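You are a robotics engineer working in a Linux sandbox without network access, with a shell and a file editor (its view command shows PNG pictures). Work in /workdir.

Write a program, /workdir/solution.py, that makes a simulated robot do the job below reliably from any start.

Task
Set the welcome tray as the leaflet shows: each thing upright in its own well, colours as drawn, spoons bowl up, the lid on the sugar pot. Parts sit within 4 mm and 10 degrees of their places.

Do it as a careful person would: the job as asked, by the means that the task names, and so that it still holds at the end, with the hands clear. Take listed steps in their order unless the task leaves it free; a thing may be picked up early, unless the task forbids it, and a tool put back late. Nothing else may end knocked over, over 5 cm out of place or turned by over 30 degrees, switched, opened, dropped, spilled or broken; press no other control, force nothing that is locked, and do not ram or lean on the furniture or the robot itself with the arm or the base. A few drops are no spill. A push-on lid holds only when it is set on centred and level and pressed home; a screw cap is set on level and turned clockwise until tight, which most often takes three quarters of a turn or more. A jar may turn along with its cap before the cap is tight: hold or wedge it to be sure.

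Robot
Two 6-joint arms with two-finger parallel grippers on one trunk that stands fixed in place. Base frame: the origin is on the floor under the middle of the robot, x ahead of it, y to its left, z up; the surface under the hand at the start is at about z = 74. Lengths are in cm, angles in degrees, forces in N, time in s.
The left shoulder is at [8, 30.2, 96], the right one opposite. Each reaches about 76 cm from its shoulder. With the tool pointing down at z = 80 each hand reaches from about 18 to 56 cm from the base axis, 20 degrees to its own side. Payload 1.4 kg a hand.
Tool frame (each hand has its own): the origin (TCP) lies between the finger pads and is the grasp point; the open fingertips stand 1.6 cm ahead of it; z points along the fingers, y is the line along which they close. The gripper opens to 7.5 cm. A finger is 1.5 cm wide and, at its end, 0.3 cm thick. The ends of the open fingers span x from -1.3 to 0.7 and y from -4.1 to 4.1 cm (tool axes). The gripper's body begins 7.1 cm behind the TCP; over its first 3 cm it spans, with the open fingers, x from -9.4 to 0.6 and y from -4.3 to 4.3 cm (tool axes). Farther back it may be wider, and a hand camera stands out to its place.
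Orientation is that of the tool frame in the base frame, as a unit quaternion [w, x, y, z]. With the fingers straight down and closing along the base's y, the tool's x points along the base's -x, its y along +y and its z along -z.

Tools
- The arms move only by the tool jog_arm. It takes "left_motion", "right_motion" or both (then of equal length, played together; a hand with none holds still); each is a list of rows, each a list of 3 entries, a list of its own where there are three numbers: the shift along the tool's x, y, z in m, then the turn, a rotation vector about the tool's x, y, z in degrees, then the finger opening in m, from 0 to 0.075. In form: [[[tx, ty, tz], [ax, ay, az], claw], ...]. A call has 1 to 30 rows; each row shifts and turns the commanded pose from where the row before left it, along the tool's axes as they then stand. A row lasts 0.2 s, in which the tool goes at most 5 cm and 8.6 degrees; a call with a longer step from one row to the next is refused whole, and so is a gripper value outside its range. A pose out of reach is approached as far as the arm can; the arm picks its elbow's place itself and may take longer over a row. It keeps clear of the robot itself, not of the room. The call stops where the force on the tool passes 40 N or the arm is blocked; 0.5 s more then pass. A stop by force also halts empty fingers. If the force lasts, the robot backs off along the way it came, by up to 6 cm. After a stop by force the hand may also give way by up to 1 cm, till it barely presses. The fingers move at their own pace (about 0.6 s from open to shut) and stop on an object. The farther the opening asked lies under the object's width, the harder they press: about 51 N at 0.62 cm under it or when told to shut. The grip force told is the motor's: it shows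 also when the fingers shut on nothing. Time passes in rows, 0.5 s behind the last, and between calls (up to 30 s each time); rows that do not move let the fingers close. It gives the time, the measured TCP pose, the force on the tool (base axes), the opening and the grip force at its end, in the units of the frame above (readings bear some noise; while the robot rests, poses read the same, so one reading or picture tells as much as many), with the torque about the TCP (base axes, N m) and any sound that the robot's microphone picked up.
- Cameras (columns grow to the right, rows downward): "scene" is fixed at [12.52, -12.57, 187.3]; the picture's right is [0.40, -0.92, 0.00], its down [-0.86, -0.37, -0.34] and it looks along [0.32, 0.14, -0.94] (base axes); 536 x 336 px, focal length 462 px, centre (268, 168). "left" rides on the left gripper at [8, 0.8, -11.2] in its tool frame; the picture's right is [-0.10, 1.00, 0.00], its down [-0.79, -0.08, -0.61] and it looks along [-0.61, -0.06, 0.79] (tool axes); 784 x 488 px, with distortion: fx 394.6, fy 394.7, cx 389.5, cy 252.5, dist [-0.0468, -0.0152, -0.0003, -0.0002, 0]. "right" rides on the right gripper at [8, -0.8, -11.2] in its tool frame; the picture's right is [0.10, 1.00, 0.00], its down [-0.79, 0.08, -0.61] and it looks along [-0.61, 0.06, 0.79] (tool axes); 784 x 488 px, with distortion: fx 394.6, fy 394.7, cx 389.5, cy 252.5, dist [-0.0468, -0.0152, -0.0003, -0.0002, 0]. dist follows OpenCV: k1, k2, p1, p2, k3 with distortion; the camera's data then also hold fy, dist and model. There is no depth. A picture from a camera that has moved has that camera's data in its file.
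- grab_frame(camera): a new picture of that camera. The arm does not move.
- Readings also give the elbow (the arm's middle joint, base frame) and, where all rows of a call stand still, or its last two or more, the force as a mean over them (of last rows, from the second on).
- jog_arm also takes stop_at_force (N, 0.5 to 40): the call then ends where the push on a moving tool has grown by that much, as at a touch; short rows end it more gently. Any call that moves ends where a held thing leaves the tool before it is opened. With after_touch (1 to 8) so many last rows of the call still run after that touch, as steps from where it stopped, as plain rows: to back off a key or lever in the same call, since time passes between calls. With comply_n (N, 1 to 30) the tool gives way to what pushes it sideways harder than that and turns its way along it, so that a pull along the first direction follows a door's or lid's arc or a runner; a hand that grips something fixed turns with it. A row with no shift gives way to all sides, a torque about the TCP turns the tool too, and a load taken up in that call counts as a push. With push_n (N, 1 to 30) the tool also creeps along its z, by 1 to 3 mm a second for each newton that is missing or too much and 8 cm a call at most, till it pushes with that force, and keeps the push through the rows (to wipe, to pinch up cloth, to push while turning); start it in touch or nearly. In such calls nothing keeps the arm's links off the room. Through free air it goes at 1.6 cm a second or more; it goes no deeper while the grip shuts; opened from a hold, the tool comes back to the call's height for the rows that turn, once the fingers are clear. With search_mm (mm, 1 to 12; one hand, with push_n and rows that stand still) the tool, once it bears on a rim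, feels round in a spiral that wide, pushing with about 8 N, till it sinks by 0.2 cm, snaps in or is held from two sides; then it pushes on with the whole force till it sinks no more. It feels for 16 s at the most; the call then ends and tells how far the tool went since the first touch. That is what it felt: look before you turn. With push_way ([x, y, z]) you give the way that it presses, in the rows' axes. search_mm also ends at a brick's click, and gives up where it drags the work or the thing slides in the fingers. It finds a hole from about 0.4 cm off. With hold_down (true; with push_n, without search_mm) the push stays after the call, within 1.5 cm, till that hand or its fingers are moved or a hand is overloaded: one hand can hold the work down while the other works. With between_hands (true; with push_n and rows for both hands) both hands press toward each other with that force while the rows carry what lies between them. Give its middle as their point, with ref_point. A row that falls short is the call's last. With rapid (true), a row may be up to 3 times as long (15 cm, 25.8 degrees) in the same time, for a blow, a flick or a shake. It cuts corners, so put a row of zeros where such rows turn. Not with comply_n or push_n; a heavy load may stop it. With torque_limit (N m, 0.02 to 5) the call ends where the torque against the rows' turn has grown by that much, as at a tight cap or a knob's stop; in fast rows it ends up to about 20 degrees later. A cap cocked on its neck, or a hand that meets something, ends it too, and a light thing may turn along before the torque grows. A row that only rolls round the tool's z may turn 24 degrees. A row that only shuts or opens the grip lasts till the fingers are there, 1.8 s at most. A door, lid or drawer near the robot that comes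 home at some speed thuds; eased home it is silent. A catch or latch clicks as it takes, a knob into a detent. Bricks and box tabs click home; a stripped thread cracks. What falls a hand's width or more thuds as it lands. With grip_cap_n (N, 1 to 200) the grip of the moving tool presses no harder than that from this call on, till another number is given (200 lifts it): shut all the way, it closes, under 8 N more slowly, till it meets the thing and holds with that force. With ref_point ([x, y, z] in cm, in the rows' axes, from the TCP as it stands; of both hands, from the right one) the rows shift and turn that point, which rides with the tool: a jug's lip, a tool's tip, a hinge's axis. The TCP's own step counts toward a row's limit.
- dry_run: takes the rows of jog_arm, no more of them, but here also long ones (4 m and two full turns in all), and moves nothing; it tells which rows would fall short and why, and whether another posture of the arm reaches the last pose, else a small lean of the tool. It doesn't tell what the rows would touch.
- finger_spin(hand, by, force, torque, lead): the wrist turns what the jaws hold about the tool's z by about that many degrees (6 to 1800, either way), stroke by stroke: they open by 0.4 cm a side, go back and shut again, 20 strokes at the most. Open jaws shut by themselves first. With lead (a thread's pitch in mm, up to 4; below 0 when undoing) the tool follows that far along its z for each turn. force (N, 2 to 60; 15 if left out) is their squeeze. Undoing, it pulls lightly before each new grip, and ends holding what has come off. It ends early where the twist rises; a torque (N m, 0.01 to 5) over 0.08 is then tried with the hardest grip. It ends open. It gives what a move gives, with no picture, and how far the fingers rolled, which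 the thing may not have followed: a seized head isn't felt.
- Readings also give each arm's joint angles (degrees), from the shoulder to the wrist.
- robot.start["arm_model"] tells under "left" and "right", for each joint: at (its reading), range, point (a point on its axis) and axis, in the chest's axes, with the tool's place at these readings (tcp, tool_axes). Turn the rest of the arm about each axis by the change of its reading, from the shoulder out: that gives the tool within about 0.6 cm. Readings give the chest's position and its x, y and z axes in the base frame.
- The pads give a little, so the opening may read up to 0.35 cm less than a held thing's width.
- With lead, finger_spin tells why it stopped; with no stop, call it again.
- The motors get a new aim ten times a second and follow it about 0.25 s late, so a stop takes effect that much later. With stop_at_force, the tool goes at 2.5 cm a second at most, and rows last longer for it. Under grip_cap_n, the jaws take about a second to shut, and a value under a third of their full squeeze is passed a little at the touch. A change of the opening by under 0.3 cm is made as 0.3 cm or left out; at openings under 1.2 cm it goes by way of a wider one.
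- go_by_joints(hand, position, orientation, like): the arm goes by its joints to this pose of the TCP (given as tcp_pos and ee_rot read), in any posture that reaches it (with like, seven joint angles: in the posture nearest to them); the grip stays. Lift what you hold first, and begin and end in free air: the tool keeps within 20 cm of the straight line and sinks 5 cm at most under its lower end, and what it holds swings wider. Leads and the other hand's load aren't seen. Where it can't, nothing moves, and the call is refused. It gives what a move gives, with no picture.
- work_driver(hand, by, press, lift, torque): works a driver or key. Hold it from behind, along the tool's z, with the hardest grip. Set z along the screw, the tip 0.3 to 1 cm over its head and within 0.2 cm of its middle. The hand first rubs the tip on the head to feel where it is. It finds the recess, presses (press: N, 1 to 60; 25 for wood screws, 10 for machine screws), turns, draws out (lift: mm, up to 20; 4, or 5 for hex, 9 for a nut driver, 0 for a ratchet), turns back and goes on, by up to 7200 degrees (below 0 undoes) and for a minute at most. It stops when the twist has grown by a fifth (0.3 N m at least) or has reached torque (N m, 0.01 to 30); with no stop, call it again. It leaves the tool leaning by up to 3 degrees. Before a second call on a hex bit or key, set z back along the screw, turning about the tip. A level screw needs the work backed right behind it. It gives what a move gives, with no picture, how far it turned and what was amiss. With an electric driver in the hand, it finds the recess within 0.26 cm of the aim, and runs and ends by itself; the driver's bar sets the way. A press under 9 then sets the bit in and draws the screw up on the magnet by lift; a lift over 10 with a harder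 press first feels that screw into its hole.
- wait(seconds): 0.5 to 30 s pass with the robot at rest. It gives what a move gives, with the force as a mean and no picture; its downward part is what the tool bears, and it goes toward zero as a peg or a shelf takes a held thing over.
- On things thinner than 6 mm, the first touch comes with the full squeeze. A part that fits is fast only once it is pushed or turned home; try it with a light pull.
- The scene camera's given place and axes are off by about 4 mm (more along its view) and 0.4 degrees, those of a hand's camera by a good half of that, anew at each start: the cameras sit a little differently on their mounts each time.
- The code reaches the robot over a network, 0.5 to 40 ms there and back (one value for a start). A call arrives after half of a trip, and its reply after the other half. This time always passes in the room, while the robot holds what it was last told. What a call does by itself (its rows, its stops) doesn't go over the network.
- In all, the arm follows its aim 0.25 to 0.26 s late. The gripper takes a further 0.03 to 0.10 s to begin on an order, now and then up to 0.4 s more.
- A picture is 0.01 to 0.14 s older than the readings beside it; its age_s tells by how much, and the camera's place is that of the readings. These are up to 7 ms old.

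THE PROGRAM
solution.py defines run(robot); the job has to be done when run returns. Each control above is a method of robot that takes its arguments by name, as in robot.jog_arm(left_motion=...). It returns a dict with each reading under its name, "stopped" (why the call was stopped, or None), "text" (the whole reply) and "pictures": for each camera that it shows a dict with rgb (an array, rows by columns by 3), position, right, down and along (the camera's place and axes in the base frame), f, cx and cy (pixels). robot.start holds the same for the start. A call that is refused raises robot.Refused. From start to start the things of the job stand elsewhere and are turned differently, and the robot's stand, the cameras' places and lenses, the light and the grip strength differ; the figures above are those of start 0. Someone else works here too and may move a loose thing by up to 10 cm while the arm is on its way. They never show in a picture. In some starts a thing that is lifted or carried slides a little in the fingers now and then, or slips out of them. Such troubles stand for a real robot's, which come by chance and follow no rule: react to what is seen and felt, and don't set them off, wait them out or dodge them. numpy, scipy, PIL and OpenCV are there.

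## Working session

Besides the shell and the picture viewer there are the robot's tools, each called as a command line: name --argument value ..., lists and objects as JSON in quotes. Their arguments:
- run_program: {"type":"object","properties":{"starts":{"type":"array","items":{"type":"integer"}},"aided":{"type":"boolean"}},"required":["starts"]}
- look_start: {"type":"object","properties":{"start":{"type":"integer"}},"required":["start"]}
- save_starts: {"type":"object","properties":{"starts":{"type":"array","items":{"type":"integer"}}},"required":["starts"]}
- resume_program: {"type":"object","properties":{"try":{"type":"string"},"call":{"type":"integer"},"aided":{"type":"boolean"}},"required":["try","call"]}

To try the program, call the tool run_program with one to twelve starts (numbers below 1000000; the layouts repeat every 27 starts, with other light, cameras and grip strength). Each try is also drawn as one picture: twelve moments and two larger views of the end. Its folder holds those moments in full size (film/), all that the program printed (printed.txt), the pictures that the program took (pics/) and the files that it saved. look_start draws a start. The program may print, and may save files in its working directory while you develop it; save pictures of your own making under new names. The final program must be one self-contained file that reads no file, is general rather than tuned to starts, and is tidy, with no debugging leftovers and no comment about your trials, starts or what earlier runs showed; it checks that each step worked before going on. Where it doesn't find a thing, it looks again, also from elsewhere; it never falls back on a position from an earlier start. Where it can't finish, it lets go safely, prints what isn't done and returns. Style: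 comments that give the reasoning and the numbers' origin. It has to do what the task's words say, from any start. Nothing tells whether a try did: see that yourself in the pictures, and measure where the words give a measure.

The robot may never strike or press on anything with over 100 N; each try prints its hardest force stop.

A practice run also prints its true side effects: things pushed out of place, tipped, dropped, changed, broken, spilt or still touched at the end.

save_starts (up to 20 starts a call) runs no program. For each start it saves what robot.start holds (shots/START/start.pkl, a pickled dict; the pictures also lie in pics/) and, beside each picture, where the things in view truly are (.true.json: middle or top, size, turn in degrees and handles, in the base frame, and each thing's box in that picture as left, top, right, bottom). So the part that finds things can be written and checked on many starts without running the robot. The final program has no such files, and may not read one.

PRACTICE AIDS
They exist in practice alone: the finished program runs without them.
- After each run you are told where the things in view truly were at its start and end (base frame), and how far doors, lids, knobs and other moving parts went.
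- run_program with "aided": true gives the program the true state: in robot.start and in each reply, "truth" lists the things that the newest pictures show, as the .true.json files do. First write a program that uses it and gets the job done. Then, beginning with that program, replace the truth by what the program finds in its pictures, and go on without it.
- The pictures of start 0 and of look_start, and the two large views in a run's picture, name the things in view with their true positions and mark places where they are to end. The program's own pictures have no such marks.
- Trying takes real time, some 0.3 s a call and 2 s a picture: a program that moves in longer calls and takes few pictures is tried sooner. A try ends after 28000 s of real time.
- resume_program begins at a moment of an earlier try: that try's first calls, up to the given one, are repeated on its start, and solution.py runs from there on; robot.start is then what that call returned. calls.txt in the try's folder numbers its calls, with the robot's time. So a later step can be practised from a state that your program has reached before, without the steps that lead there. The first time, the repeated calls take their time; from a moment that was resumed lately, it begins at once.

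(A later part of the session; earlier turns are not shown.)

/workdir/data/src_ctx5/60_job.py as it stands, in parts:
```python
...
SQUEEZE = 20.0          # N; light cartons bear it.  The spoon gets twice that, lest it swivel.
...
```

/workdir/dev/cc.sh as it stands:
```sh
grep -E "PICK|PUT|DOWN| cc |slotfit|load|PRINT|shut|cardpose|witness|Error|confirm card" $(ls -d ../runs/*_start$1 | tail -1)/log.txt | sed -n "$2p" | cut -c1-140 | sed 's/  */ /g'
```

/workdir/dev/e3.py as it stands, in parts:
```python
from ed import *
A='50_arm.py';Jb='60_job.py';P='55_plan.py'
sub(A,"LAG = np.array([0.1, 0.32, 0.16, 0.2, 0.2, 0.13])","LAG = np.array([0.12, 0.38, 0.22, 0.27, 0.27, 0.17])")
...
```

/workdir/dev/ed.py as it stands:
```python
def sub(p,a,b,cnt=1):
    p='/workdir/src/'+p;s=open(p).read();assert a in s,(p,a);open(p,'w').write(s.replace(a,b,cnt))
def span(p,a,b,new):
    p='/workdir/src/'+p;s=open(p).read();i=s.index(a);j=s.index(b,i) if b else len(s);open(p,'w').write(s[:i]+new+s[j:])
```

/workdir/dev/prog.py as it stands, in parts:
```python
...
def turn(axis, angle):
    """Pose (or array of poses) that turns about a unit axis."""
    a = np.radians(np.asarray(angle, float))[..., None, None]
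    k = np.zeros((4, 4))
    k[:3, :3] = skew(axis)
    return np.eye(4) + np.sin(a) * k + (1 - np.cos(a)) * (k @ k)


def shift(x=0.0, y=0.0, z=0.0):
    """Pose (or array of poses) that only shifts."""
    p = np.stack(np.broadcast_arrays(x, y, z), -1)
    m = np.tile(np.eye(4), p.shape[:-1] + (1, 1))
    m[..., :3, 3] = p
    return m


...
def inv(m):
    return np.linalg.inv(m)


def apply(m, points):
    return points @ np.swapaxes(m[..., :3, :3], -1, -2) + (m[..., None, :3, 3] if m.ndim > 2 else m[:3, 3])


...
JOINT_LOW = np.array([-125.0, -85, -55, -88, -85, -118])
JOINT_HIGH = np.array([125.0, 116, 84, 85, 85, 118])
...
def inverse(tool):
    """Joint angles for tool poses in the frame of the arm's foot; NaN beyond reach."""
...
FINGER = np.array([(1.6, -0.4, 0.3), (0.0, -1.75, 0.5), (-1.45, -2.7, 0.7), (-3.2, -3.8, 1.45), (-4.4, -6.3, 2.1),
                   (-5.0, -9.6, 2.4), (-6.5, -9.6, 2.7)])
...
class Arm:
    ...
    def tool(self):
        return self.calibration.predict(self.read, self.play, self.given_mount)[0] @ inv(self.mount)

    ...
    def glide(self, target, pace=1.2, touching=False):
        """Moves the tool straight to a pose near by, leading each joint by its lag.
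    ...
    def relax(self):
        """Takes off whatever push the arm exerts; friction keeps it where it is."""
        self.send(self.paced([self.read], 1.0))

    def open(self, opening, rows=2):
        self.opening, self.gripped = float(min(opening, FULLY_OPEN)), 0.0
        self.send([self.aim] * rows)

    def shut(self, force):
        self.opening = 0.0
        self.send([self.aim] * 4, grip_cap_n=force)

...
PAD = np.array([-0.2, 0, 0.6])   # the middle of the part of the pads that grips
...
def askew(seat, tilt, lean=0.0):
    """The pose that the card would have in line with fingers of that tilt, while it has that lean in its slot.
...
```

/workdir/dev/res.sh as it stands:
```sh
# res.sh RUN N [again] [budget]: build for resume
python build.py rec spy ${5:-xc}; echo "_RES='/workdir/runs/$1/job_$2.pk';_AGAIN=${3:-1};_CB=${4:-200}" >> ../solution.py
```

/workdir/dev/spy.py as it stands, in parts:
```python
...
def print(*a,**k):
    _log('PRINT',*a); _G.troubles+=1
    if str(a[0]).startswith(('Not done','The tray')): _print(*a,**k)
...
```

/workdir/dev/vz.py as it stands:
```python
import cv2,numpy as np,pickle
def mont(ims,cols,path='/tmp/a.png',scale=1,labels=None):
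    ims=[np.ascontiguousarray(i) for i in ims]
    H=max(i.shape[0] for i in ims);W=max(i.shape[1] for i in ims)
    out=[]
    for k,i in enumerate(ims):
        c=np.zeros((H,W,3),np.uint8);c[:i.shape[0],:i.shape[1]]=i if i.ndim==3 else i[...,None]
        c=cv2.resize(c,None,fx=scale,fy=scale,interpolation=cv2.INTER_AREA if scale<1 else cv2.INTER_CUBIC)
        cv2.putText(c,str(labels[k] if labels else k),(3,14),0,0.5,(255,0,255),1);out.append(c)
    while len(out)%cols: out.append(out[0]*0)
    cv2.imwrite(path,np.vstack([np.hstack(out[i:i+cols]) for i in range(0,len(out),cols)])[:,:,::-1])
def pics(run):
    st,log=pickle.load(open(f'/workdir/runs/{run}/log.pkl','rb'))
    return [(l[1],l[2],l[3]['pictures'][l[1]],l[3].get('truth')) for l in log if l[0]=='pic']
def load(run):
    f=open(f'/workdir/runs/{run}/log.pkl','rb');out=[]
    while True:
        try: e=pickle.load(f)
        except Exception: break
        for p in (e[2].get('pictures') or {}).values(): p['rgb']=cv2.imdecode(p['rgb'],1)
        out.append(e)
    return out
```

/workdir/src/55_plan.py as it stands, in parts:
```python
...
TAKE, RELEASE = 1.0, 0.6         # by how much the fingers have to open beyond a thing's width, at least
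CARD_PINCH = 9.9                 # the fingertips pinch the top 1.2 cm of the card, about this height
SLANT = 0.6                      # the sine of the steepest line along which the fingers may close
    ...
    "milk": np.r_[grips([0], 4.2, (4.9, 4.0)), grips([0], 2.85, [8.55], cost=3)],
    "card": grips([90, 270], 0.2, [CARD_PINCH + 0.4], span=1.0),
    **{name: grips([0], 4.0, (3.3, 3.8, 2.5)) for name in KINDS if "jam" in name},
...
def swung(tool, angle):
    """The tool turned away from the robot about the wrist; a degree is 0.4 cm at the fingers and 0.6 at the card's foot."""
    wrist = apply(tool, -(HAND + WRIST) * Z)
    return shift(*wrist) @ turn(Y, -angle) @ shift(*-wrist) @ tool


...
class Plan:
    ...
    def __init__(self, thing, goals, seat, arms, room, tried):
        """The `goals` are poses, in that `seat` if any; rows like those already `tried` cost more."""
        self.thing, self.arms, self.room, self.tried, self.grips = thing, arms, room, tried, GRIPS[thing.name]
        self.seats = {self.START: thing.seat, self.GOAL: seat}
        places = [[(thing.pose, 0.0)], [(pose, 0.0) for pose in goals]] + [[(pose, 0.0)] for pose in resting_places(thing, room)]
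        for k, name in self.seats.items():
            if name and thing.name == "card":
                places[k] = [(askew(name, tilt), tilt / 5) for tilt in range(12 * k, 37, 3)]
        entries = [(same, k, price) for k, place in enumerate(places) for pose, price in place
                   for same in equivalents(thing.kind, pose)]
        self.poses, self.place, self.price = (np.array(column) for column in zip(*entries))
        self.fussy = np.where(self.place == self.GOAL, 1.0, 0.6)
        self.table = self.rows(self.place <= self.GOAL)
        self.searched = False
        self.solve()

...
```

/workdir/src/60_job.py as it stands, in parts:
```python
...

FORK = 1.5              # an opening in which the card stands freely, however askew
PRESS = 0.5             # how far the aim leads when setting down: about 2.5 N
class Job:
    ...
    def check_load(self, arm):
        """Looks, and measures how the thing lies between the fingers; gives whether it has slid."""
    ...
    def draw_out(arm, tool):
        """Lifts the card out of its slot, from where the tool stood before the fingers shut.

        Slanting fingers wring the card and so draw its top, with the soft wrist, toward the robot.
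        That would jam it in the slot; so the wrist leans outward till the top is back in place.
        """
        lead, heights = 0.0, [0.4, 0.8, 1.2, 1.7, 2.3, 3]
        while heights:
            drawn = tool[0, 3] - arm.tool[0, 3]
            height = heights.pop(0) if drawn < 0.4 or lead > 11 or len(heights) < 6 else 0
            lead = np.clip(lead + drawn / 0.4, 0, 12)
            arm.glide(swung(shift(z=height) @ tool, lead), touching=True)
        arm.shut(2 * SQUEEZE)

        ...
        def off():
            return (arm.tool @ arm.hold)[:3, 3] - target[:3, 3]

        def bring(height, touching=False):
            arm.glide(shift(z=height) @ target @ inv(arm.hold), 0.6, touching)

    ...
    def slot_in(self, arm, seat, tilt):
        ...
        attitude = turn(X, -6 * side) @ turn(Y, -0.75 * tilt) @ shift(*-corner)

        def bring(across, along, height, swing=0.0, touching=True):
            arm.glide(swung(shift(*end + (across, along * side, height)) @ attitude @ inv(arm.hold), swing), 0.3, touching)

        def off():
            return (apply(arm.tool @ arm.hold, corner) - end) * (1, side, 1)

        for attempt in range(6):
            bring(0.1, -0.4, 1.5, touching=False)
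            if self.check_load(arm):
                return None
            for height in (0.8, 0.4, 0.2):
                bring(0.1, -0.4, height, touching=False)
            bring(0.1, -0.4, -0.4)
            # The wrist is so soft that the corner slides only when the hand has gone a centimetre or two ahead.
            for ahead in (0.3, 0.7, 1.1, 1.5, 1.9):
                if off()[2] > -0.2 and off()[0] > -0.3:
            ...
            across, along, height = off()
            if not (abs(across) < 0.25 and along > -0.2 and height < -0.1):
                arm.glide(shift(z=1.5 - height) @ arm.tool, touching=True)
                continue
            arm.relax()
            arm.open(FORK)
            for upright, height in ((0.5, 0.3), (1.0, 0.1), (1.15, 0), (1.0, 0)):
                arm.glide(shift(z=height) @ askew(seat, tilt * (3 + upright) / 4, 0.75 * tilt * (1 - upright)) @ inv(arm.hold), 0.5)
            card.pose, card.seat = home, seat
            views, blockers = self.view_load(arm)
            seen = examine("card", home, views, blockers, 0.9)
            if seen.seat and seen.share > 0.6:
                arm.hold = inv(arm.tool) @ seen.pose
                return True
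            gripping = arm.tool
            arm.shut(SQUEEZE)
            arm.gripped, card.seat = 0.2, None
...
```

```bash
cd /workdir/dev; export OMP_NUM_THREADS=1; cat > mt.py <<'E'
from prog import *
import prog
L={}
for k,(x,y) in enumerate([(57.4,-25.2),(57.4,-40.2),(52.4,-30.2),(52.4,-25.2),(52.4,-25.2),(52.4,-30.2),(62.4,-25.2),(52.4,-30.2),(62.4,-30.2),(62.4,-35.2),(52.4,-40.2),(57.4,-40.2),(52.4,-45.2),(52.4,-30.2),(57.4,-30.2),(52.4,-30.2),(52.4,-45.2),(62.4,-30.2),(62.4,-35.2),(52.4,-40.2),(57.4,-35.2),(62.4,-30.2),(62.4,-30.2),(57.4,-25.2),(62.4,-40.2),(52.4,-25.2),(57.4,-35.2)]): L.setdefault((x,y),[]).append(k)
def mintilt(base,seat,side,head,lean,aside,low):
    T=np.arange(0,45.)
    g=shift(z=10.3)@turn(Z,head)@shift(aside)@turn(Y,180-lean)@shift(-PAD[0],0,-.6)
    P=np.array([askew(seat,t) for t in T])@g
    q=inverse(inv(base@shift(6,30*side,96))@P)
    lo=JOINT_LOW.copy();lo[2]=low
    s=np.nan_to_num(np.minimum(q-lo,JOINT_HIGH-q).min(-1),nan=-9)
    return T[s>1.5].min() if (s>1.5).any() else 99
for low in (-55,-66):
  print('elbow',low)
  for (x,y),ks in sorted(L.items()):
    base=shift(-(x-9.25),-(y+22.73))
    out=[]
    for seat,side in (('card 2',-1),('card',-1),('card',1)):
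        r=[(mintilt(base,seat,side,h,l,a,low),abs(l),h,l,a) for h in (90,270) for l in range(-90,91,15) for a in (-3,0,3)]
        r0=min(t for t in r if t[3]==0 and t[4]==0); r=min(r)
        out.append(f'{r0[0]:3.0f} h{r0[2]:3d} |{r[0]:3.0f} h{r[2]:3d} l{r[3]:3d} a{r[4]:2d}')
    print(x,y,'  ##  '.join(out),ks)
E
python mt.py
```

```text
elbow -55
52.4 -45.2  19 h270 |  0 h 90 l-15 a 0  ##    0 h 90 |  0 h 90 l  0 a-3  ##   99 h 90 |  0 h270 l 75 a-3 [12, 16]
52.4 -40.2   0 h 90 |  0 h 90 l  0 a 0  ##    0 h270 |  0 h 90 l  0 a-3  ##   99 h 90 |  0 h270 l 60 a-3 [10, 19]
52.4 -30.2   0 h 90 |  0 h 90 l  0 a-3  ##    4 h270 |  0 h270 l-15 a-3  ##   35 h270 |  0 h 90 l-30 a 3 [2, 5, 7, 13, 15]
52.4 -25.2   0 h 90 |  0 h 90 l  0 a-3  ##   23 h 90 |  0 h270 l-15 a 3  ##   24 h270 |  0 h 90 l-15 a 3 [3, 4, 25]
57.4 -40.2  11 h 90 |  0 h 90 l-30 a 3  ##    8 h270 |  0 h 90 l 60 a 3  ##   99 h 90 |  0 h270 l 90 a-3 [1, 11]
57.4 -35.2   7 h 90 |  0 h 90 l-30 a-3  ##   11 h270 |  0 h270 l-45 a-3  ##   99 h 90 |  0 h270 l 75 a-3 [20, 26]
57.4 -30.2   4 h 90 |  0 h 90 l-30 a-3  ##   15 h270 |  0 h270 l-45 a 0  ##   99 h 90 |  0 h270 l 75 a-3 [14]
57.4 -25.2   3 h 90 |  0 h 90 l-30 a-3  ##   33 h 90 |  0 h270 l-45 a 3  ##   35 h270 |  0 h 90 l-60 a 3 [0, 23]
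62.4 -40.2  22 h 90 |  0 h270 l 90 a 0  ##   19 h270 | 15 h 90 l 45 a 0  ##   99 h 90 | 30 h270 l 75 a-3 [24]
62.4 -35.2  18 h 90 |  5 h270 l 75 a 3  ##   22 h270 | 10 h 90 l 75 a 3  ##   99 h 90 | 15 h270 l 90 a-3 [9, 18]
62.4 -30.2  16 h 90 | 11 h270 l 60 a 3  ##   26 h270 |  0 h 90 l 90 a 0  ##   44 h 90 |  0 h270 l 90 a-3 [8, 17, 21, 22]
62.4 -25.2  14 h 90 | 12 h270 l 45 a 3  ##   31 h270 |  0 h 90 l 90 a-3  ##   33 h 90 |  0 h270 l 90 a-3 [6]
elbow -66
52.4 -45.2  17 h270 |  0 h 90 l-15 a 0  ##    0 h 90 |  0 h 90 l  0 a-3  ##   99 h 90 |  0 h270 l 75 a-3 [12, 16]
52.4 -40.2   0 h 90 |  0 h 90 l  0 a 0  ##    0 h270 |  0 h 90 l  0 a-3  ##   99 h 90 |  0 h270 l 60 a-3 [10, 19]
52.4 -30.2   0 h 90 |  0 h 90 l  0 a-3  ##    3 h270 |  0 h270 l-15 a-3  ##   33 h270 |  0 h 90 l-30 a 3 [2, 5, 7, 13, 15]
52.4 -25.2   0 h 90 |  0 h 90 l  0 a-3  ##   20 h 90 |  0 h270 l-15 a 0  ##   22 h270 |  0 h 90 l-15 a 0 [3, 4, 25]
57.4 -40.2  10 h 90 |  0 h 90 l-30 a-3  ##    6 h270 |  0 h270 l-45 a-3  ##   99 h 90 |  0 h270 l 75 a-3 [1, 11]
57.4 -35.2   6 h 90 |  0 h 90 l-15 a 3  ##    9 h270 |  0 h270 l-45 a-3  ##   99 h 90 |  0 h270 l 75 a-3 [20, 26]
57.4 -30.2   3 h 90 |  0 h 90 l-15 a-3  ##   13 h270 |  0 h270 l-45 a-3  ##   44 h270 |  0 h270 l 60 a-3 [14]
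57.4 -25.2   2 h 90 |  0 h 90 l-15 a-3  ##   31 h 90 |  0 h270 l-45 a 0  ##   33 h270 |  0 h 90 l-45 a 0 [0, 23]
62.4 -40.2  21 h 90 |  0 h270 l 75 a 3  ##   17 h270 | 13 h 90 l 60 a 3  ##   99 h 90 | 25 h270 l 75 a-3 [24]
62.4 -35.2  17 h 90 |  3 h270 l 75 a 3  ##   20 h270 |  7 h 90 l 75 a 3  ##   99 h 90 |  5 h270 l 90 a-3 [9, 18]
62.4 -30.2  14 h 90 |  9 h270 l 60 a 3  ##   24 h270 |  0 h 90 l 90 a 0  ##   44 h 90 |  0 h270 l 90 a-3 [8, 17, 21, 22]
62.4 -25.2  12 h 90 | 10 h270 l 45 a 3  ##   29 h270 |  0 h 90 l 90 a-3  ##   31 h 90 |  0 h270 l 90 a-3 [6]
```

```bash
cd /workdir/dev; cat ed.py; cat > /tmp/e1.py <<'E'
from ed import *
span('60_job.py','        lead, heights = 0.0, [0.4','        arm.shut(2 * SQUEEZE)','''        lead = 0.0
        while lead < 11 and tool[0, 3] - arm.tool[0, 3] > 0.25:
            lead += 2
            arm.glide(swung(tool, lead), touching=True)
        for height in (0.5, 1.0, 1.5, 2.2, 3):
            lead = np.clip(lead + (tool[0, 3] - arm.tool[0, 3]) / 0.4, 0, 12)
            arm.glide(swung(shift(z=height) @ tool, lead), touching=True)
''')
span('60_job.py','''        for attempt in range(6):
            bring(0.1, -0.4, 1.5''','            card.pose, card.seat = home, seat','''        def press(across, along):
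            """Presses the corner down till it stalls; gives its height."""
            for _ in range(4):
                height = off()[2]
                bring(across, along, min(height, 0) - 0.6)
                if off()[2] > height - 0.2:
                    break
            return off()[2]

        def catch():
            """Lands the corner behind the slot and drags it across; true once it has dropped in."""
            for height in (0.8, 0.4):
                bring(0.35, -0.4, height, touching=False)
            top, start = press(0.35, -0.4), off()[0]
            # The wrist is so soft that the corner slides only when the hand has gone well ahead.
            for ahead in np.arange(0, 2.3, 0.2):
                bring(start - ahead, -0.4, top - 0.2, swing=-3)
                if press(min(off()[0], start), -0.4) < top - 0.17:
                    return True
                if off()[0] < -0.5:
                    break
            return False

        def held():
            """Slides the corner along the slot; true if it stops at the end and is seen there."""
            across, _, height = off()
            bring(across - 0.4, 2, height)
            if off()[1] > 1:
                return False
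            press(across, 0.2)
            self.check_load(arm)
            across, along, _ = off()
            return -0.35 < across < 0.12 and along > -0.2

        for attempt in range(8):
            bring(0.35, -0.4, 1.5, touching=False)
            if self.check_load(arm):
                return None
            if not (catch() and held()):
                arm.glide(shift(z=1.5 - off()[2]) @ arm.tool, touching=True)
                continue
            arm.relax()
            arm.open(FORK)
            # The fingers go a little deeper over the card, however far it has slid out of them.
            arm.hold = arm.hold @ shift(z=apply(inv(arm.hold), FINGER[0, 0] * Z)[2] - CARD_PINCH + 0.9)
            for upright, height in ((0.5, 0.3), (1.0, 0.1), (1.15, 0), (1.0, 0)):
                arm.glide(shift(z=height) @ askew(seat, tilt * (3 + upright) / 4, 0.75 * tilt * (1 - upright)) @ inv(arm.hold), 0.5)
''')
sub('60_job.py','FORK = 1.5 ','FORK = 1.7 ')
sub('55_plan.py','CARD_PINCH = 9.9                 # the fingertips pinch the top 1.2 cm','CARD_PINCH = 9.6                 # the fingertips pinch the top 1.8 cm')
sub('55_plan.py','[CARD_PINCH + 0.4], span=1.0','[CARD_PINCH + 0.1], span=1.0')
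E
PYTHONPATH=. python /tmp/e1.py; sed -n '/def draw_out/,/def set_down/p' ../src/60_job.py; bash res.sh 026_start8 86 1 260
```

```text
def sub(p,a,b,cnt=1):
    p='/workdir/src/'+p;s=open(p).read();assert a in s,(p,a);open(p,'w').write(s.replace(a,b,cnt))
def span(p,a,b,new):
    p='/workdir/src/'+p;s=open(p).read();i=s.index(a);j=s.index(b,i) if b else len(s);open(p,'w').write(s[:i]+new+s[j:])
    def draw_out(arm, tool):
        """Lifts the card out of its slot, from where the tool stood before the fingers shut.

        Slanting fingers wring the card and so draw its top, with the soft wrist, toward the robot.
        That would jam it in the slot; so the wrist leans outward till the top is back in place.
        """
        lead = 0.0
        while lead < 11 and tool[0, 3] - arm.tool[0, 3] > 0.25:
            lead += 2
            arm.glide(swung(tool, lead), touching=True)
        for height in (0.5, 1.0, 1.5, 2.2, 3):
            lead = np.clip(lead + (tool[0, 3] - arm.tool[0, 3]) / 0.4, 0, 12)
            arm.glide(swung(shift(z=height) @ tool, lead), touching=True)
        arm.shut(2 * SQUEEZE)

    def set_down(self, arm, target, depth):
```

resume_program --try "026_start8" --call 86

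```text
start 8: the program ran to its end; ended at 209 s after 60 calls; force stops 0; side effects: none; picture: runs/029_start8/film.png
truly, at the start (base frame, cm): blue tea carton middle [63.8, 14.9, 78.4], turned 59.0 degrees; green tea carton middle [61.5, 31.5, 78.4], turned -90.0 degrees; yellow tea carton middle [61.5, 23.7, 78.4], turned -90.0 degrees; shortbread packet middle [47.4, 34.6, 79.0], turned 84.0 degrees; shortbread packet middle [55.1, 22.8, 79.0], turned 49.0 degrees; small milk bottle middle [50.8, 16.4, 79.8], turned 82.0 degrees; mini red jam jar middle [46.5, 24.9, 77.4], turned 85.0 degrees; mini orange jam jar middle [45.0, 16.5, 77.4], turned -90.0 degrees; mini purple jam jar middle [42.7, 33.2, 77.4], turned -94.0 degrees; gold coffee capsule middle [36.0, 9.0, 76.7], turned 66.0 degrees; teal coffee capsule middle [35.0, 2.4, 76.7], turned -2.0 degrees; gold coffee capsule middle [53.6, 30.5, 76.7], turned -8.0 degrees; teal coffee capsule middle [36.5, -5.3, 76.7], turned 21.0 degrees; blue rimmed cup middle [38.7, -30.7, 78.1], turned -172.0 degrees; coffee spoon middle [62.4, -30.2, 80.9], turned -90.0 degrees; blue rimmed cup middle [45.2, -40.6, 78.1], turned 154.0 degrees
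truly, at the end (base frame, cm): blue tea carton middle [63.8, 14.9, 78.4], turned 59.0 degrees; green tea carton middle [61.5, 31.5, 78.4], turned -90.0 degrees; yellow tea carton middle [61.5, 23.7, 78.4], turned -90.0 degrees; shortbread packet middle [47.4, 34.6, 79.0], turned 84.0 degrees; shortbread packet middle [55.1, 22.8, 79.0], turned 49.0 degrees; small milk bottle middle [50.8, 16.4, 79.8], turned 82.0 degrees; mini red jam jar middle [46.5, 24.9, 77.4], turned 85.0 degrees; mini orange jam jar middle [45.0, 16.5, 77.4], turned -90.0 degrees; mini purple jam jar middle [42.7, 33.2, 77.4], turned -94.0 degrees; gold coffee capsule middle [36.0, 9.0, 76.7], turned 66.0 degrees; teal coffee capsule middle [35.0, 2.4, 76.7], turned -2.0 degrees; gold coffee capsule middle [53.6, 30.5, 76.7], turned -8.0 degrees; teal coffee capsule middle [36.5, -5.3, 76.7], turned 21.0 degrees; blue rimmed cup middle [38.7, -30.7, 78.1], turned -172.0 degrees; coffee spoon middle [62.4, -30.2, 80.9], turned -90.0 degrees; blue rimmed cup middle [45.2, -40.6, 78.1], turned 154.0 degrees
aborted
```

```bash
cd /workdir/dev; bash cc.sh 8 1,80
```

```text
 90 PICK card right [ 9.09 -36.74 80.93] lean 0 w0.2 site [0. 0. 9.7] [-21. 57. -37. 48. 8. 71.]
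 100 shut (20.0,) 0.52 18.0
 101 cc aim [ 9.54 -36.57 86.26] is [ 8.2 -36.44 85.88] w 0.54 f 18.3
 102 cc aim [ 10.29 -36.57 86.65] is [ 8.43 -36.43 85.88] w 0.56 f 20.4
 103 cc aim [ 11.02 -36.57 87.05] is [ 8.59 -36.43 85.9 ] w 0.6 f 21.8
 104 cc aim [ 11.2 -36.57 87.66] is [ 8.8 -36.4 86.29] w 0.6 f 22.8
 105 cc aim [ 11.18 -36.57 88.15] is [ 8.76 -36.39 86.34] w 0.6 f 22.7
 106 cc aim [ 11.21 -36.57 88.66] is [ 8.82 -36.39 86.57] w 0.6 f 21.9
 107 cc aim [ 11.18 -36.57 89.35] is [ 9.06 -36.45 87.43] w 0.56 f 20.0
 108 PRINT card: the card slipped out of the fingers
 122 PRINT card: nothing found that can be moved there
 134 PRINT card: nothing found that can be moved there
 146 PRINT card: nothing found that can be moved there
```

```bash
cd /workdir/dev; export OMP_NUM_THREADS=1; cat gr.py; python gr.py 029_start8 12 24; python ov.py 029_start8 -28 -29 -30 -31 2>&1 | tail -3
```

```text
# gripper trace: gr.py RUN a b
import pickle,sys
run=sys.argv[1];a,b=map(int,sys.argv[2:4])
f=open(f'/workdir/runs/{run}/log.pkl','rb');n=0
while n<b:
    name,kw,r=pickle.load(f)
    if name in('start','note'): continue
    n+=1
    if n<a or name!='jog_arm': continue
    s='left' if 'left_motion' in kw else 'right';m=kw[s+'_motion']
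    print(n,r['t'],len(m),'cmd',round(m[-1][2]*100,2),'cap',kw.get('grip_cap_n',''),'w',r[s+'_width'],'f',r[s+'_finger_force'],r[s+'_tcp_pos'],r[s+'_contact_force'],(r['stopped'] or '')[:60],r.get('sound') or '')
12 149.1 5 cmd 3.0 cap  w 2.96 f 0.2 [61.73, -44.03, 87.43] [-1.3, 0.0, 0.7]  
13 150.4 4 cmd 3.0 cap  w 2.96 f 0.0 [61.91, -43.93, 86.47] [-2.9, 0.6, 1.2]  
14 153.2 4 cmd 0.0 cap 20.0 w 0.52 f 18.0 [61.28, -43.86, 86.38] [-1.5, 0.2, 2.0]  
15 154.7 5 cmd 0.0 cap  w 0.54 f 18.3 [61.32, -43.84, 86.46] [0.7, -1.3, 1.5]  
16 156.0 4 cmd 0.0 cap  w 0.56 f 20.4 [61.55, -43.82, 86.46] [-1.9, -0.9, 3.8]  
17 157.3 4 cmd 0.0 cap  w 0.6 f 21.8 [61.71, -43.81, 86.47] [-5.5, -0.1, 1.3]  
18 158.8 5 cmd 0.0 cap  w 0.6 f 22.8 [61.93, -43.76, 86.88] [6.3, -4.5, 2.3]  
19 160.0 3 cmd 0.0 cap  w 0.6 f 22.7 [61.89, -43.75, 86.93] [-7.8, 2.8, -0.7]  
20 161.1 3 cmd 0.0 cap  w 0.6 f 21.9 [61.94, -43.74, 87.16] [-3.7, -0.5, -0.1]  
21 162.4 4 cmd 0.0 cap  w 0.56 f 20.0 [62.19, -43.79, 88.04] [-3.4, 0.6, -1.0]  
22 163.7 4 cmd 0.0 cap  w 0.0 f 44.2 [63.49, -43.83, 90.54] [1.2, 0.8, 0.3] stopped in row 4 (right hand): the held thing left the tool; 
23 164.8 2 cmd 1.2 cap  w 1.2 f 0.0 [63.5, -43.82, 90.56] [-0.2, -0.6, 0.3]  
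24 166.0 3 cmd 1.2 cap  w 1.2 f 0.0 [63.54, -43.79, 90.97] [-4.3, 2.0, 0.0]  
```

View /tmp/a.png

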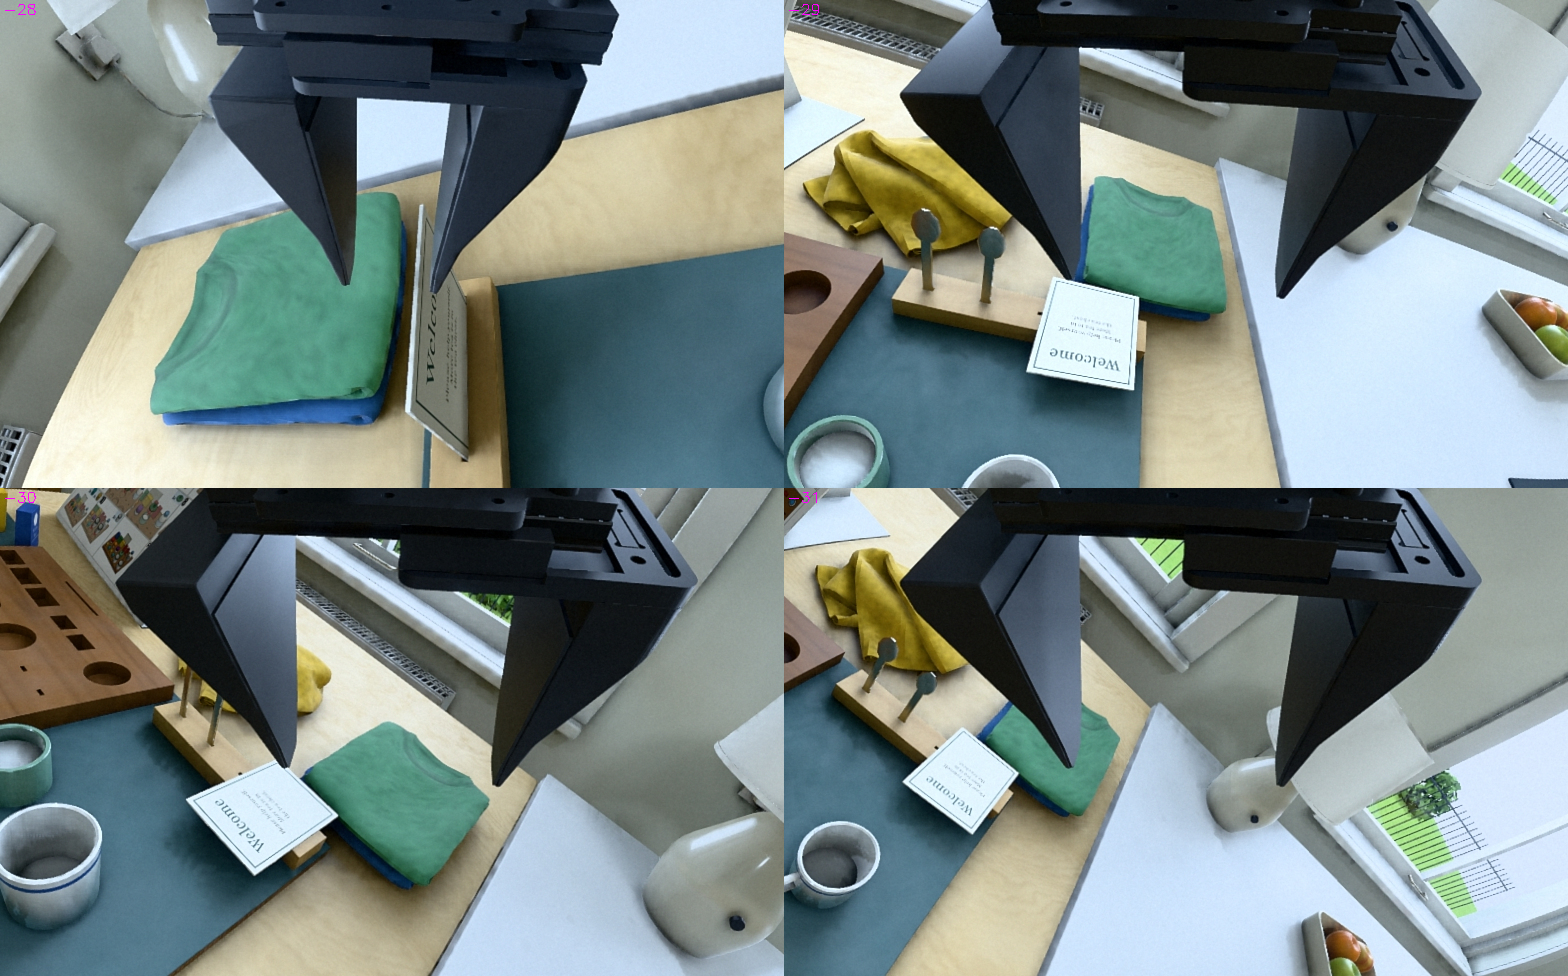

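```bash
cd /workdir/dev; cat > /tmp/e1.py <<'E'
from ed import *
span('60_job.py','''        Slanting fingers wring the card''','        arm.shut(2 * SQUEEZE)','''        Slanting fingers wring the card and so draw its top, with the soft wrist, toward the robot.
        That would jam it in the slot; so the wrist leans outward till the top is back in place.
        Once free, the card snaps into line with the pads, and a capped grip follows at once by
        only a millimetre for each 10 N.
        """
        if arm.width > 0.24:
            arm.shut(min(10 + 100 * (arm.width - 0.12), 50))
        lead = 0.0
        while lead < 15 and tool[0, 3] - arm.tool[0, 3] > 0.3:
            lead += 2
            arm.glide(swung(tool, lead), touching=True)
        for height in (0.6, 1.2, 1.8, 2.4, 3):
            lead = np.clip(lead + (tool[0, 3] - arm.tool[0, 3] - 0.2) / 0.4, 0, 16)
            arm.glide(swung(shift(z=height) @ tool, lead), touching=True)
''')
sub('55_plan.py','CARD_PINCH = 9.6                 # the fingertips pinch the top 1.8 cm','CARD_PINCH = 9.75                # the fingertips pinch the top 1.5 cm')
sub('55_plan.py','[CARD_PINCH + 0.1], span=1.0','[CARD_PINCH + 0.25], span=1.0')
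sub('55_plan.py','[(askew(name, tilt), tilt / 5) for tilt in range(12 * k, 37, 3)]','[(askew(name, tilt), tilt / (1 + 4 * k)) for tilt in range(12 * k, 37, 1 + k)]')
sub('60_job.py','- CARD_PINCH + 0.9)','- CARD_PINCH + 1)')
E
PYTHONPATH=. python /tmp/e1.py; bash res.sh 026_start8 86 1 260
```

```text
(no output)
```

resume_program --try "026_start8" --call 86

```text
start 8: the program ran to its end; ended at 618 s after 317 calls; force stops 0; side effects: none; picture: runs/030_start8/film.png
truly, at the start (base frame, cm): blue tea carton middle [63.8, 14.9, 78.4], turned 59.0 degrees; green tea carton middle [61.5, 31.5, 78.4], turned -90.0 degrees; yellow tea carton middle [61.5, 23.7, 78.4], turned -90.0 degrees; shortbread packet middle [47.4, 34.6, 79.0], turned 84.0 degrees; shortbread packet middle [55.1, 22.8, 79.0], turned 49.0 degrees; small milk bottle middle [50.8, 16.4, 79.8], turned 82.0 degrees; mini red jam jar middle [46.5, 24.9, 77.4], turned 85.0 degrees; mini orange jam jar middle [45.0, 16.5, 77.4], turned -90.0 degrees; mini purple jam jar middle [42.7, 33.2, 77.4], turned -94.0 degrees; gold coffee capsule middle [36.0, 9.0, 76.7], turned 66.0 degrees; teal coffee capsule middle [35.0, 2.4, 76.7], turned -2.0 degrees; gold coffee capsule middle [53.6, 30.5, 76.7], turned -8.0 degrees; teal coffee capsule middle [36.5, -5.3, 76.7], turned 21.0 degrees; blue rimmed cup middle [38.7, -30.7, 78.1], turned -172.0 degrees; coffee spoon middle [62.4, -30.2, 80.9], turned -90.0 degrees; blue rimmed cup middle [45.2, -40.6, 78.1], turned 154.0 degrees
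truly, at the end (base frame, cm): blue tea carton middle [63.8, 14.9, 78.4], turned 59.0 degrees; green tea carton middle [61.5, 31.5, 78.4], turned -90.0 degrees; yellow tea carton middle [61.5, 23.7, 78.4], turned -90.0 degrees; shortbread packet middle [47.4, 34.6, 79.0], turned 84.0 degrees; shortbread packet middle [55.1, 22.8, 79.0], turned 49.0 degrees; small milk bottle middle [50.8, 16.4, 79.8], turned 82.0 degrees; mini red jam jar middle [46.5, 24.9, 77.4], turned 85.0 degrees; mini orange jam jar middle [45.0, 16.5, 77.4], turned -90.0 degrees; mini purple jam jar middle [42.7, 33.2, 77.4], turned -94.0 degrees; gold coffee capsule middle [36.0, 9.0, 76.7], turned 66.0 degrees; teal coffee capsule middle [35.0, 2.4, 76.7], turned -2.0 degrees; gold coffee capsule middle [53.6, 30.5, 76.7], turned -8.0 degrees; teal coffee capsule middle [36.5, -5.3, 76.7], turned 21.0 degrees; blue rimmed cup middle [38.7, -30.7, 78.1], turned -172.0 degrees; coffee spoon middle [62.4, -30.2, 80.9], turned -90.0 degrees; blue rimmed cup middle [45.2, -40.6, 78.1], turned 154.0 degrees
aborted
```

```bash
cd /workdir/dev; bash cc.sh 8 1,90
```

```text
 90 PICK card right [ 9.09 -36.74 80.93] lean 12 w0.2 site [ 0. 0. 10.] [ -15. 57. -42. 59. 17. -105.]
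 101 shut (20.0,) 0.4 17.4
 102 shut (38.0,) 0.4 34.3
 103 cc aim [ 9.49 -37.13 86.23] is [ 8.23 -37.05 86.05] w 0.4 f 35.5
 104 cc aim [ 10.24 -37.13 86.55] is [ 8.33 -37.05 86.16] w 0.4 f 35.3
 105 cc aim [ 10.99 -37.13 86.9 ] is [ 8.29 -37.04 86.06] w 0.42 f 35.4
 106 cc aim [ 11.72 -37.13 87.27] is [ 8.33 -37.04 86.07] w 0.42 f 35.8
 107 cc aim [ 12.44 -37.13 87.67] is [ 8.46 -37.06 86.13] w 0.44 f 37.6
 108 cc aim [ 12.49 -37.13 88.3 ] is [ 8.5 -37.07 86.16] w 0.44 f 37.5
 109 cc aim [ 12.51 -37.13 88.91] is [ 8.5 -37.06 86.2 ] w 0.44 f 37.2
 110 cc aim [ 12.52 -37.13 89.52] is [ 8.5 -37.05 86.29] w 0.44 f 37.8
 111 cc aim [ 12.54 -37.13 90.13] is [ 8.53 -37.05 86.79] w 0.42 f 35.5
 112 cc aim [ 12.54 -37.13 90.73] is [ 12.29 -37.62 90.41] w 0.12 f 31.7
 113 shut (40.0,) 0.12 31.9
 117 witness dist 40 angle 64 slant 75 cpu 1.2
 117 PUT [10.25 2. 76.5 ] 0.9 lean 32 [ 28. 58. -39. 38. -3. -67.]
 118 cc aim [0.35 0.4 1.5 ] is [0.24 0.15 1.01] w 0.12 f 32.1
 120 load s0.85 w0.12 dh [-0.06 0.03 0.53 -0.25 -0.22 -0.03] foot [10.67 2.43 78.46] 
 120 cc seen [0.33 0.46 0.58] [ 5.53 -23.57 -1.07]
 121 cc aim [0.35 0.4 0.8 ] is [0.27 0.41 0.58] w 0.12 f 31.8
 122 cc aim [0.35 0.4 0.4 ] is [0.28 0.4 0.32] w 0.12 f 31.2
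 123 cc aim [ 0.35 0.4 -0.6 ] is [ 0.46 0.35 -0.07] w 0.12 f 32.1
 124 cc aim [ 0.35 0.4 -0.67] is [ 0.46 0.39 -0.08] w 0.12 f 32.2
 125 cc aim [-1.19 0.4 -0.97] is [-0.38 0.39 -0.24] w 0.12 f 32.1
 126 cc aim [-0.38 0.4 -0.84] is [-0.16 0.37 -0.48] w 0.12 f 31.6
 127 cc aim [-0.38 0.4 -1.08] is [-0.13 0.39 -0.51] w 0.12 f 31.6
 128 cc aim [-0.53 -2. -0.51] is [-0.18 -0.29 -0.2 ] w 0.12 f 32.0
 129 cc aim [-0.13 -0.2 -0.8 ] is [ 0.08 -0.14 -0.14] w 0.12 f 31.7
 131 load s0.83 w0.12 dh [ 0.04 0.02 0.26 -0.16 -0.23 -0.03] foot [10.51 1.89 77.67] 
 131 cc seen [ 0.2 -0.08 -0.3 ] [ 6.78 -24.39 -1.01]
 132 cc aim [ 0.2 -0.08 1.5 ] is [ 0.19 -0.23 1.53] w 0.12 f 32.3
 133 cc aim [0.35 0.4 1.5 ] is [0.5 0.2 1.73] w 0.12 f 32.0
 135 load s0.84 w0.12 dh [-0.01 -0.01 -0.23 0.11 0.3 -0.02] foot [10.84 2.04 79.89] 
 135 cc seen [0.5 0.07 1.99] [ 5.77 -24.54 -1.29]
 136 cc aim [0.35 0.4 0.8 ] is [0.34 0.5 0.9 ] w 0.12 f 31.9
 137 cc aim [0.35 0.4 0.4 ] is [0.44 0.37 0.61] w 0.12 f 32.1
 138 cc aim [ 0.35 0.4 -0.6 ] is [ 0.48 0.41 -0.12] w 0.12 f 32.1
 139 cc aim [ 0.35 0.4 -0.72] is [ 0.45 0.39 -0.14] w 0.12 f 32.3
 140 cc aim [-1.21 0.4 -1.03] is [-0.27 0.43 -0.29] w 0.12 f 31.4
 141 cc aim [-0.27 0.4 -0.89] is [-0.07 0.45 -0.49] w 0.12 f 31.5
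 142 cc aim [-0.27 0.4 -1.09] is [-0.07 0.4 -0.53] w 0.12 f 31.7
 143 cc aim [-0.47 -2. -0.53] is [-0.06 -0.25 -0.37] w 0.12 f 31.7
 144 cc aim [-0.07 -0.2 -0.97] is [ 0.02 -0.06 -0.5 ] w 0.12 f 31.9
 146 load s0.85 w0.12 dh [-0.05 0.04 0.18 -0.31 0.15 0.05] foot [10.38 2.01 77.37] 
 146 cc seen [ 0.04 0.04 -0.57] [ 6.32 -24.1 -1.3 ]
 149 cc aim [ 2.46 -0. 0.28] is [ 2.55 -0.01 0.38] w 1.72 f 0.1
 150 cc aim [ 5.08 -0. 0.63] is [4.36 0.16 0.78] w 1.68 f 0.0
 151 cc aim [ 5.87 -0. 0.62] is [4.45 0.09 0.76] w 1.68 f 0.0
 152 cc aim [ 5.08 -0. 0.53] is [4.44 0.1 0.75] w 1.68 f 0.1
 154 slotfit [ 0.21 0.06 -0.03 -0.26 -0.41 -0.31] card s0.50
 155 shut (20.0,) 0.0 23.1
 156 PRINT card: the card slipped out of the fingers
 229 PRINT card: nothing found that can be moved there
 293 PICK card right [10.35 1.97 81.73] lean 46 w0.2 site [ 0. 0. 10.] [ 16. 61. -43. 40. 39. -70.]
 303 shut (20.0,) 0.4 23.0
 304 shut (38.0,) 0.38 33.3
 305 cc aim [ 4.08 -0. -0.04] is [ 2.06 -0.01 -1.07] w 0.4 f 34.5
 306 cc aim [ 4.95 -0. 0.32] is [ 2.21 -0.02 -1.02] w 0.4 f 34.2
 307 cc aim [ 5.81 -0. 0.7 ] is [ 2.3 -0.04 -1.06] w 0.4 f 35.7
 308 cc aim [ 6.66 -0. 1.11] is [ 2.47 -0.03 -0.99] w 0.42 f 35.8
 309 cc aim [ 7.49 -0. 1.56] is [ 2.57 -0.08 -0.95] w 0.42 f 36.6
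 310 cc aim [ 8.3 -0. 2.03] is [ 2.74 -0.09 -0.97] w 0.44 f 37.6
 311 cc aim [ 9.09 -0. 2.53] is [ 2.85 -0.11 -0.92] w 0.44 f 37.6
 312 cc aim [ 9.87 -0. 3.06] is [ 3.03 -0.08 -0.88] w 0.48 f 39.0
 313 cc aim [ 9.87 -0. 3.66] is [ 3.06 -0.12 -0.84] w 0.48 f 39.2
 314 cc aim [ 9.87 -0. 4.26] is [ 3.09 -0.18 -0.65] w 0.48 f 39.0
 315 cc aim [ 9.87 -0. 4.86] is [ 3.06 -0.19 -0.63] w 0.48 f 38.8
 316 cc aim [ 9.87 -0. 5.46] is [ 2.79 -0.17 -0.37] w 0.42 f 37.1
 317 cc aim [ 9.87 -0. 6.06] is [ 2.68 -0.21 0.05] w 0.4 f 35.9
 318 shut (40.0,) 0.4 35.6
 320 PRINT the right arm fell short
 321 PRINT the card does not go down there
 326 witness dist 37 angle 85 slant 67 cpu 1.4
 326 PUT [10.25 2. 76.5 ] 0.9 lean 19 [ 16. 61. -43. 40. 39. -70.]
 327 cc aim [0.35 0.4 1.5 ] is [1.81 0.21 2.88] w 0.12 f 34.4
 329 load s0.84 w0.12 dh [ 0.27 0.05 0.19 -0.47 0.6 0.12] foot [12.09 2.08 80.43] 
 329 cc seen [1.78 0.1 2.57] [ 5.4 -17.97 -0.43]
 330 cc aim [0.35 0.4 0.8 ] is [1.43 0.31 1.55] w 0.12 f 34.1
 331 cc aim [0.35 0.4 0.4 ] is [1.03 0.26 0.67] w 0.12 f 34.0
 332 cc aim [ 0.35 0.4 -0.6 ] is [1.2 0.35 0.06] w 0.12 f 34.0
 333 cc aim [ 0.35 0.4 -0.6 ] is [ 1.15 0.34 -0.04] w 0.12 f 33.9
 334 cc aim [-0.15 0.4 -0.56] is [0.79 0.43 0.39] w 0.12 f 34.7
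 335 cc aim [ 0.79 0.4 -0.6 ] is [ 1.49 0.48 -0.39] w 0.12 f 34.2
 336 cc aim [ 0.79 0.4 -0.99] is [ 1.48 0.44 -0.76] w 0.12 f 34.3
 337 cc aim [ 0.79 0.4 -1.36] is [ 1.53 0.52 -0.73] w 0.12 f 34.1
 338 cc aim [ 1.13 -2. -0.73] is [ 1.98 -1.87 -0.14] w 0.12 f 34.3
 339 cc aim [ 1.98 -1.87 1.5 ] is [ 2.62 -1.86 2.26] w 0.12 f 34.5
 340 cc aim [0.35 0.4 1.5 ] is [1.1 0.12 2.13] w 0.12 f 34.1
 342 load s0.86 w0.12 dh [-0.05 0. -0.05 -0.24 0. -0.14] foot [11.43 2.06 80.14] 
 342 cc seen [1.11 0.08 2.25] [ 5.95 -17.4 -0.51]
```

```bash
cd /workdir/dev; export OMP_NUM_THREADS=1; awk '$1>=144 && $1<=170' ../runs/030_start8/log.txt | cut -c1-150 | grep -v " cc "; grep -E "SEARCH|confirm card|PRINT" ../runs/030_start8/log.txt | cut -c1-120 | head -20
```

```text
 144    glide [ 0.24  0.45 -0.6 ] miss [0.02 0.01 0.48] 0.7 [10.34  1.9  77.46]
 145   pic 35 right 292/1.00 d0.05,0.08
 146   pic 36 left 264/0.88 d0.01,0.03
 146   load  s0.85 w0.12 dh [-0.05  0.04  0.18 -0.31  0.15  0.05] foot [10.38  2.01 77.37] 
 149    glide [ 1.58  0.82 -0.96] miss [0.05 0.01 0.07] 0.3 [12.9   1.99 77.83]
 150    glide [ 1.95 -0.01 -0.08] miss [-0.57  0.16  0.24] 1.0 [14.69  2.16 78.23]
 151    glide [ 1.18 -0.16 -0.37] miss [-1.08  0.14  0.33] 2.3 [14.78  2.09 78.18]
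 152    glide [ 0.48 -0.14 -0.3 ] miss [-0.49  0.14  0.29] 1.1 [14.76  2.1  78.17]
 153   pic 37 right 54/0.27 d0.02,0.02 157/0.77 d0.20,0.30
 154   pic 38 left 275/0.80 d0.01,0.02
 154   slotfit [ 0.21  0.06 -0.03 -0.26 -0.41 -0.31] card s0.50
 155   shut (20.0,) 0.0 23.1
 156 PRINT card: the card slipped out of the fingers
 159 SEARCH ['card']
 164   pic 39 right 321/0.88 d0.03,0.06
 167   pic 40 right 279/0.86 d0.04,0.19
 170   pic 41 right 445/0.85 d0.02,0.14
 156 PRINT card: the card slipped out of the fingers
 159 SEARCH ['card']
 229 SEARCHED, missing ['card']
 229 PRINT card: nothing found that can be moved there
 229 SEARCH ['card']
 289 SEARCHED, missing []
 320 PRINT the right arm fell short
 321 PRINT the card does not go down there
 400 PRINT the card slipped out of the fingers
```

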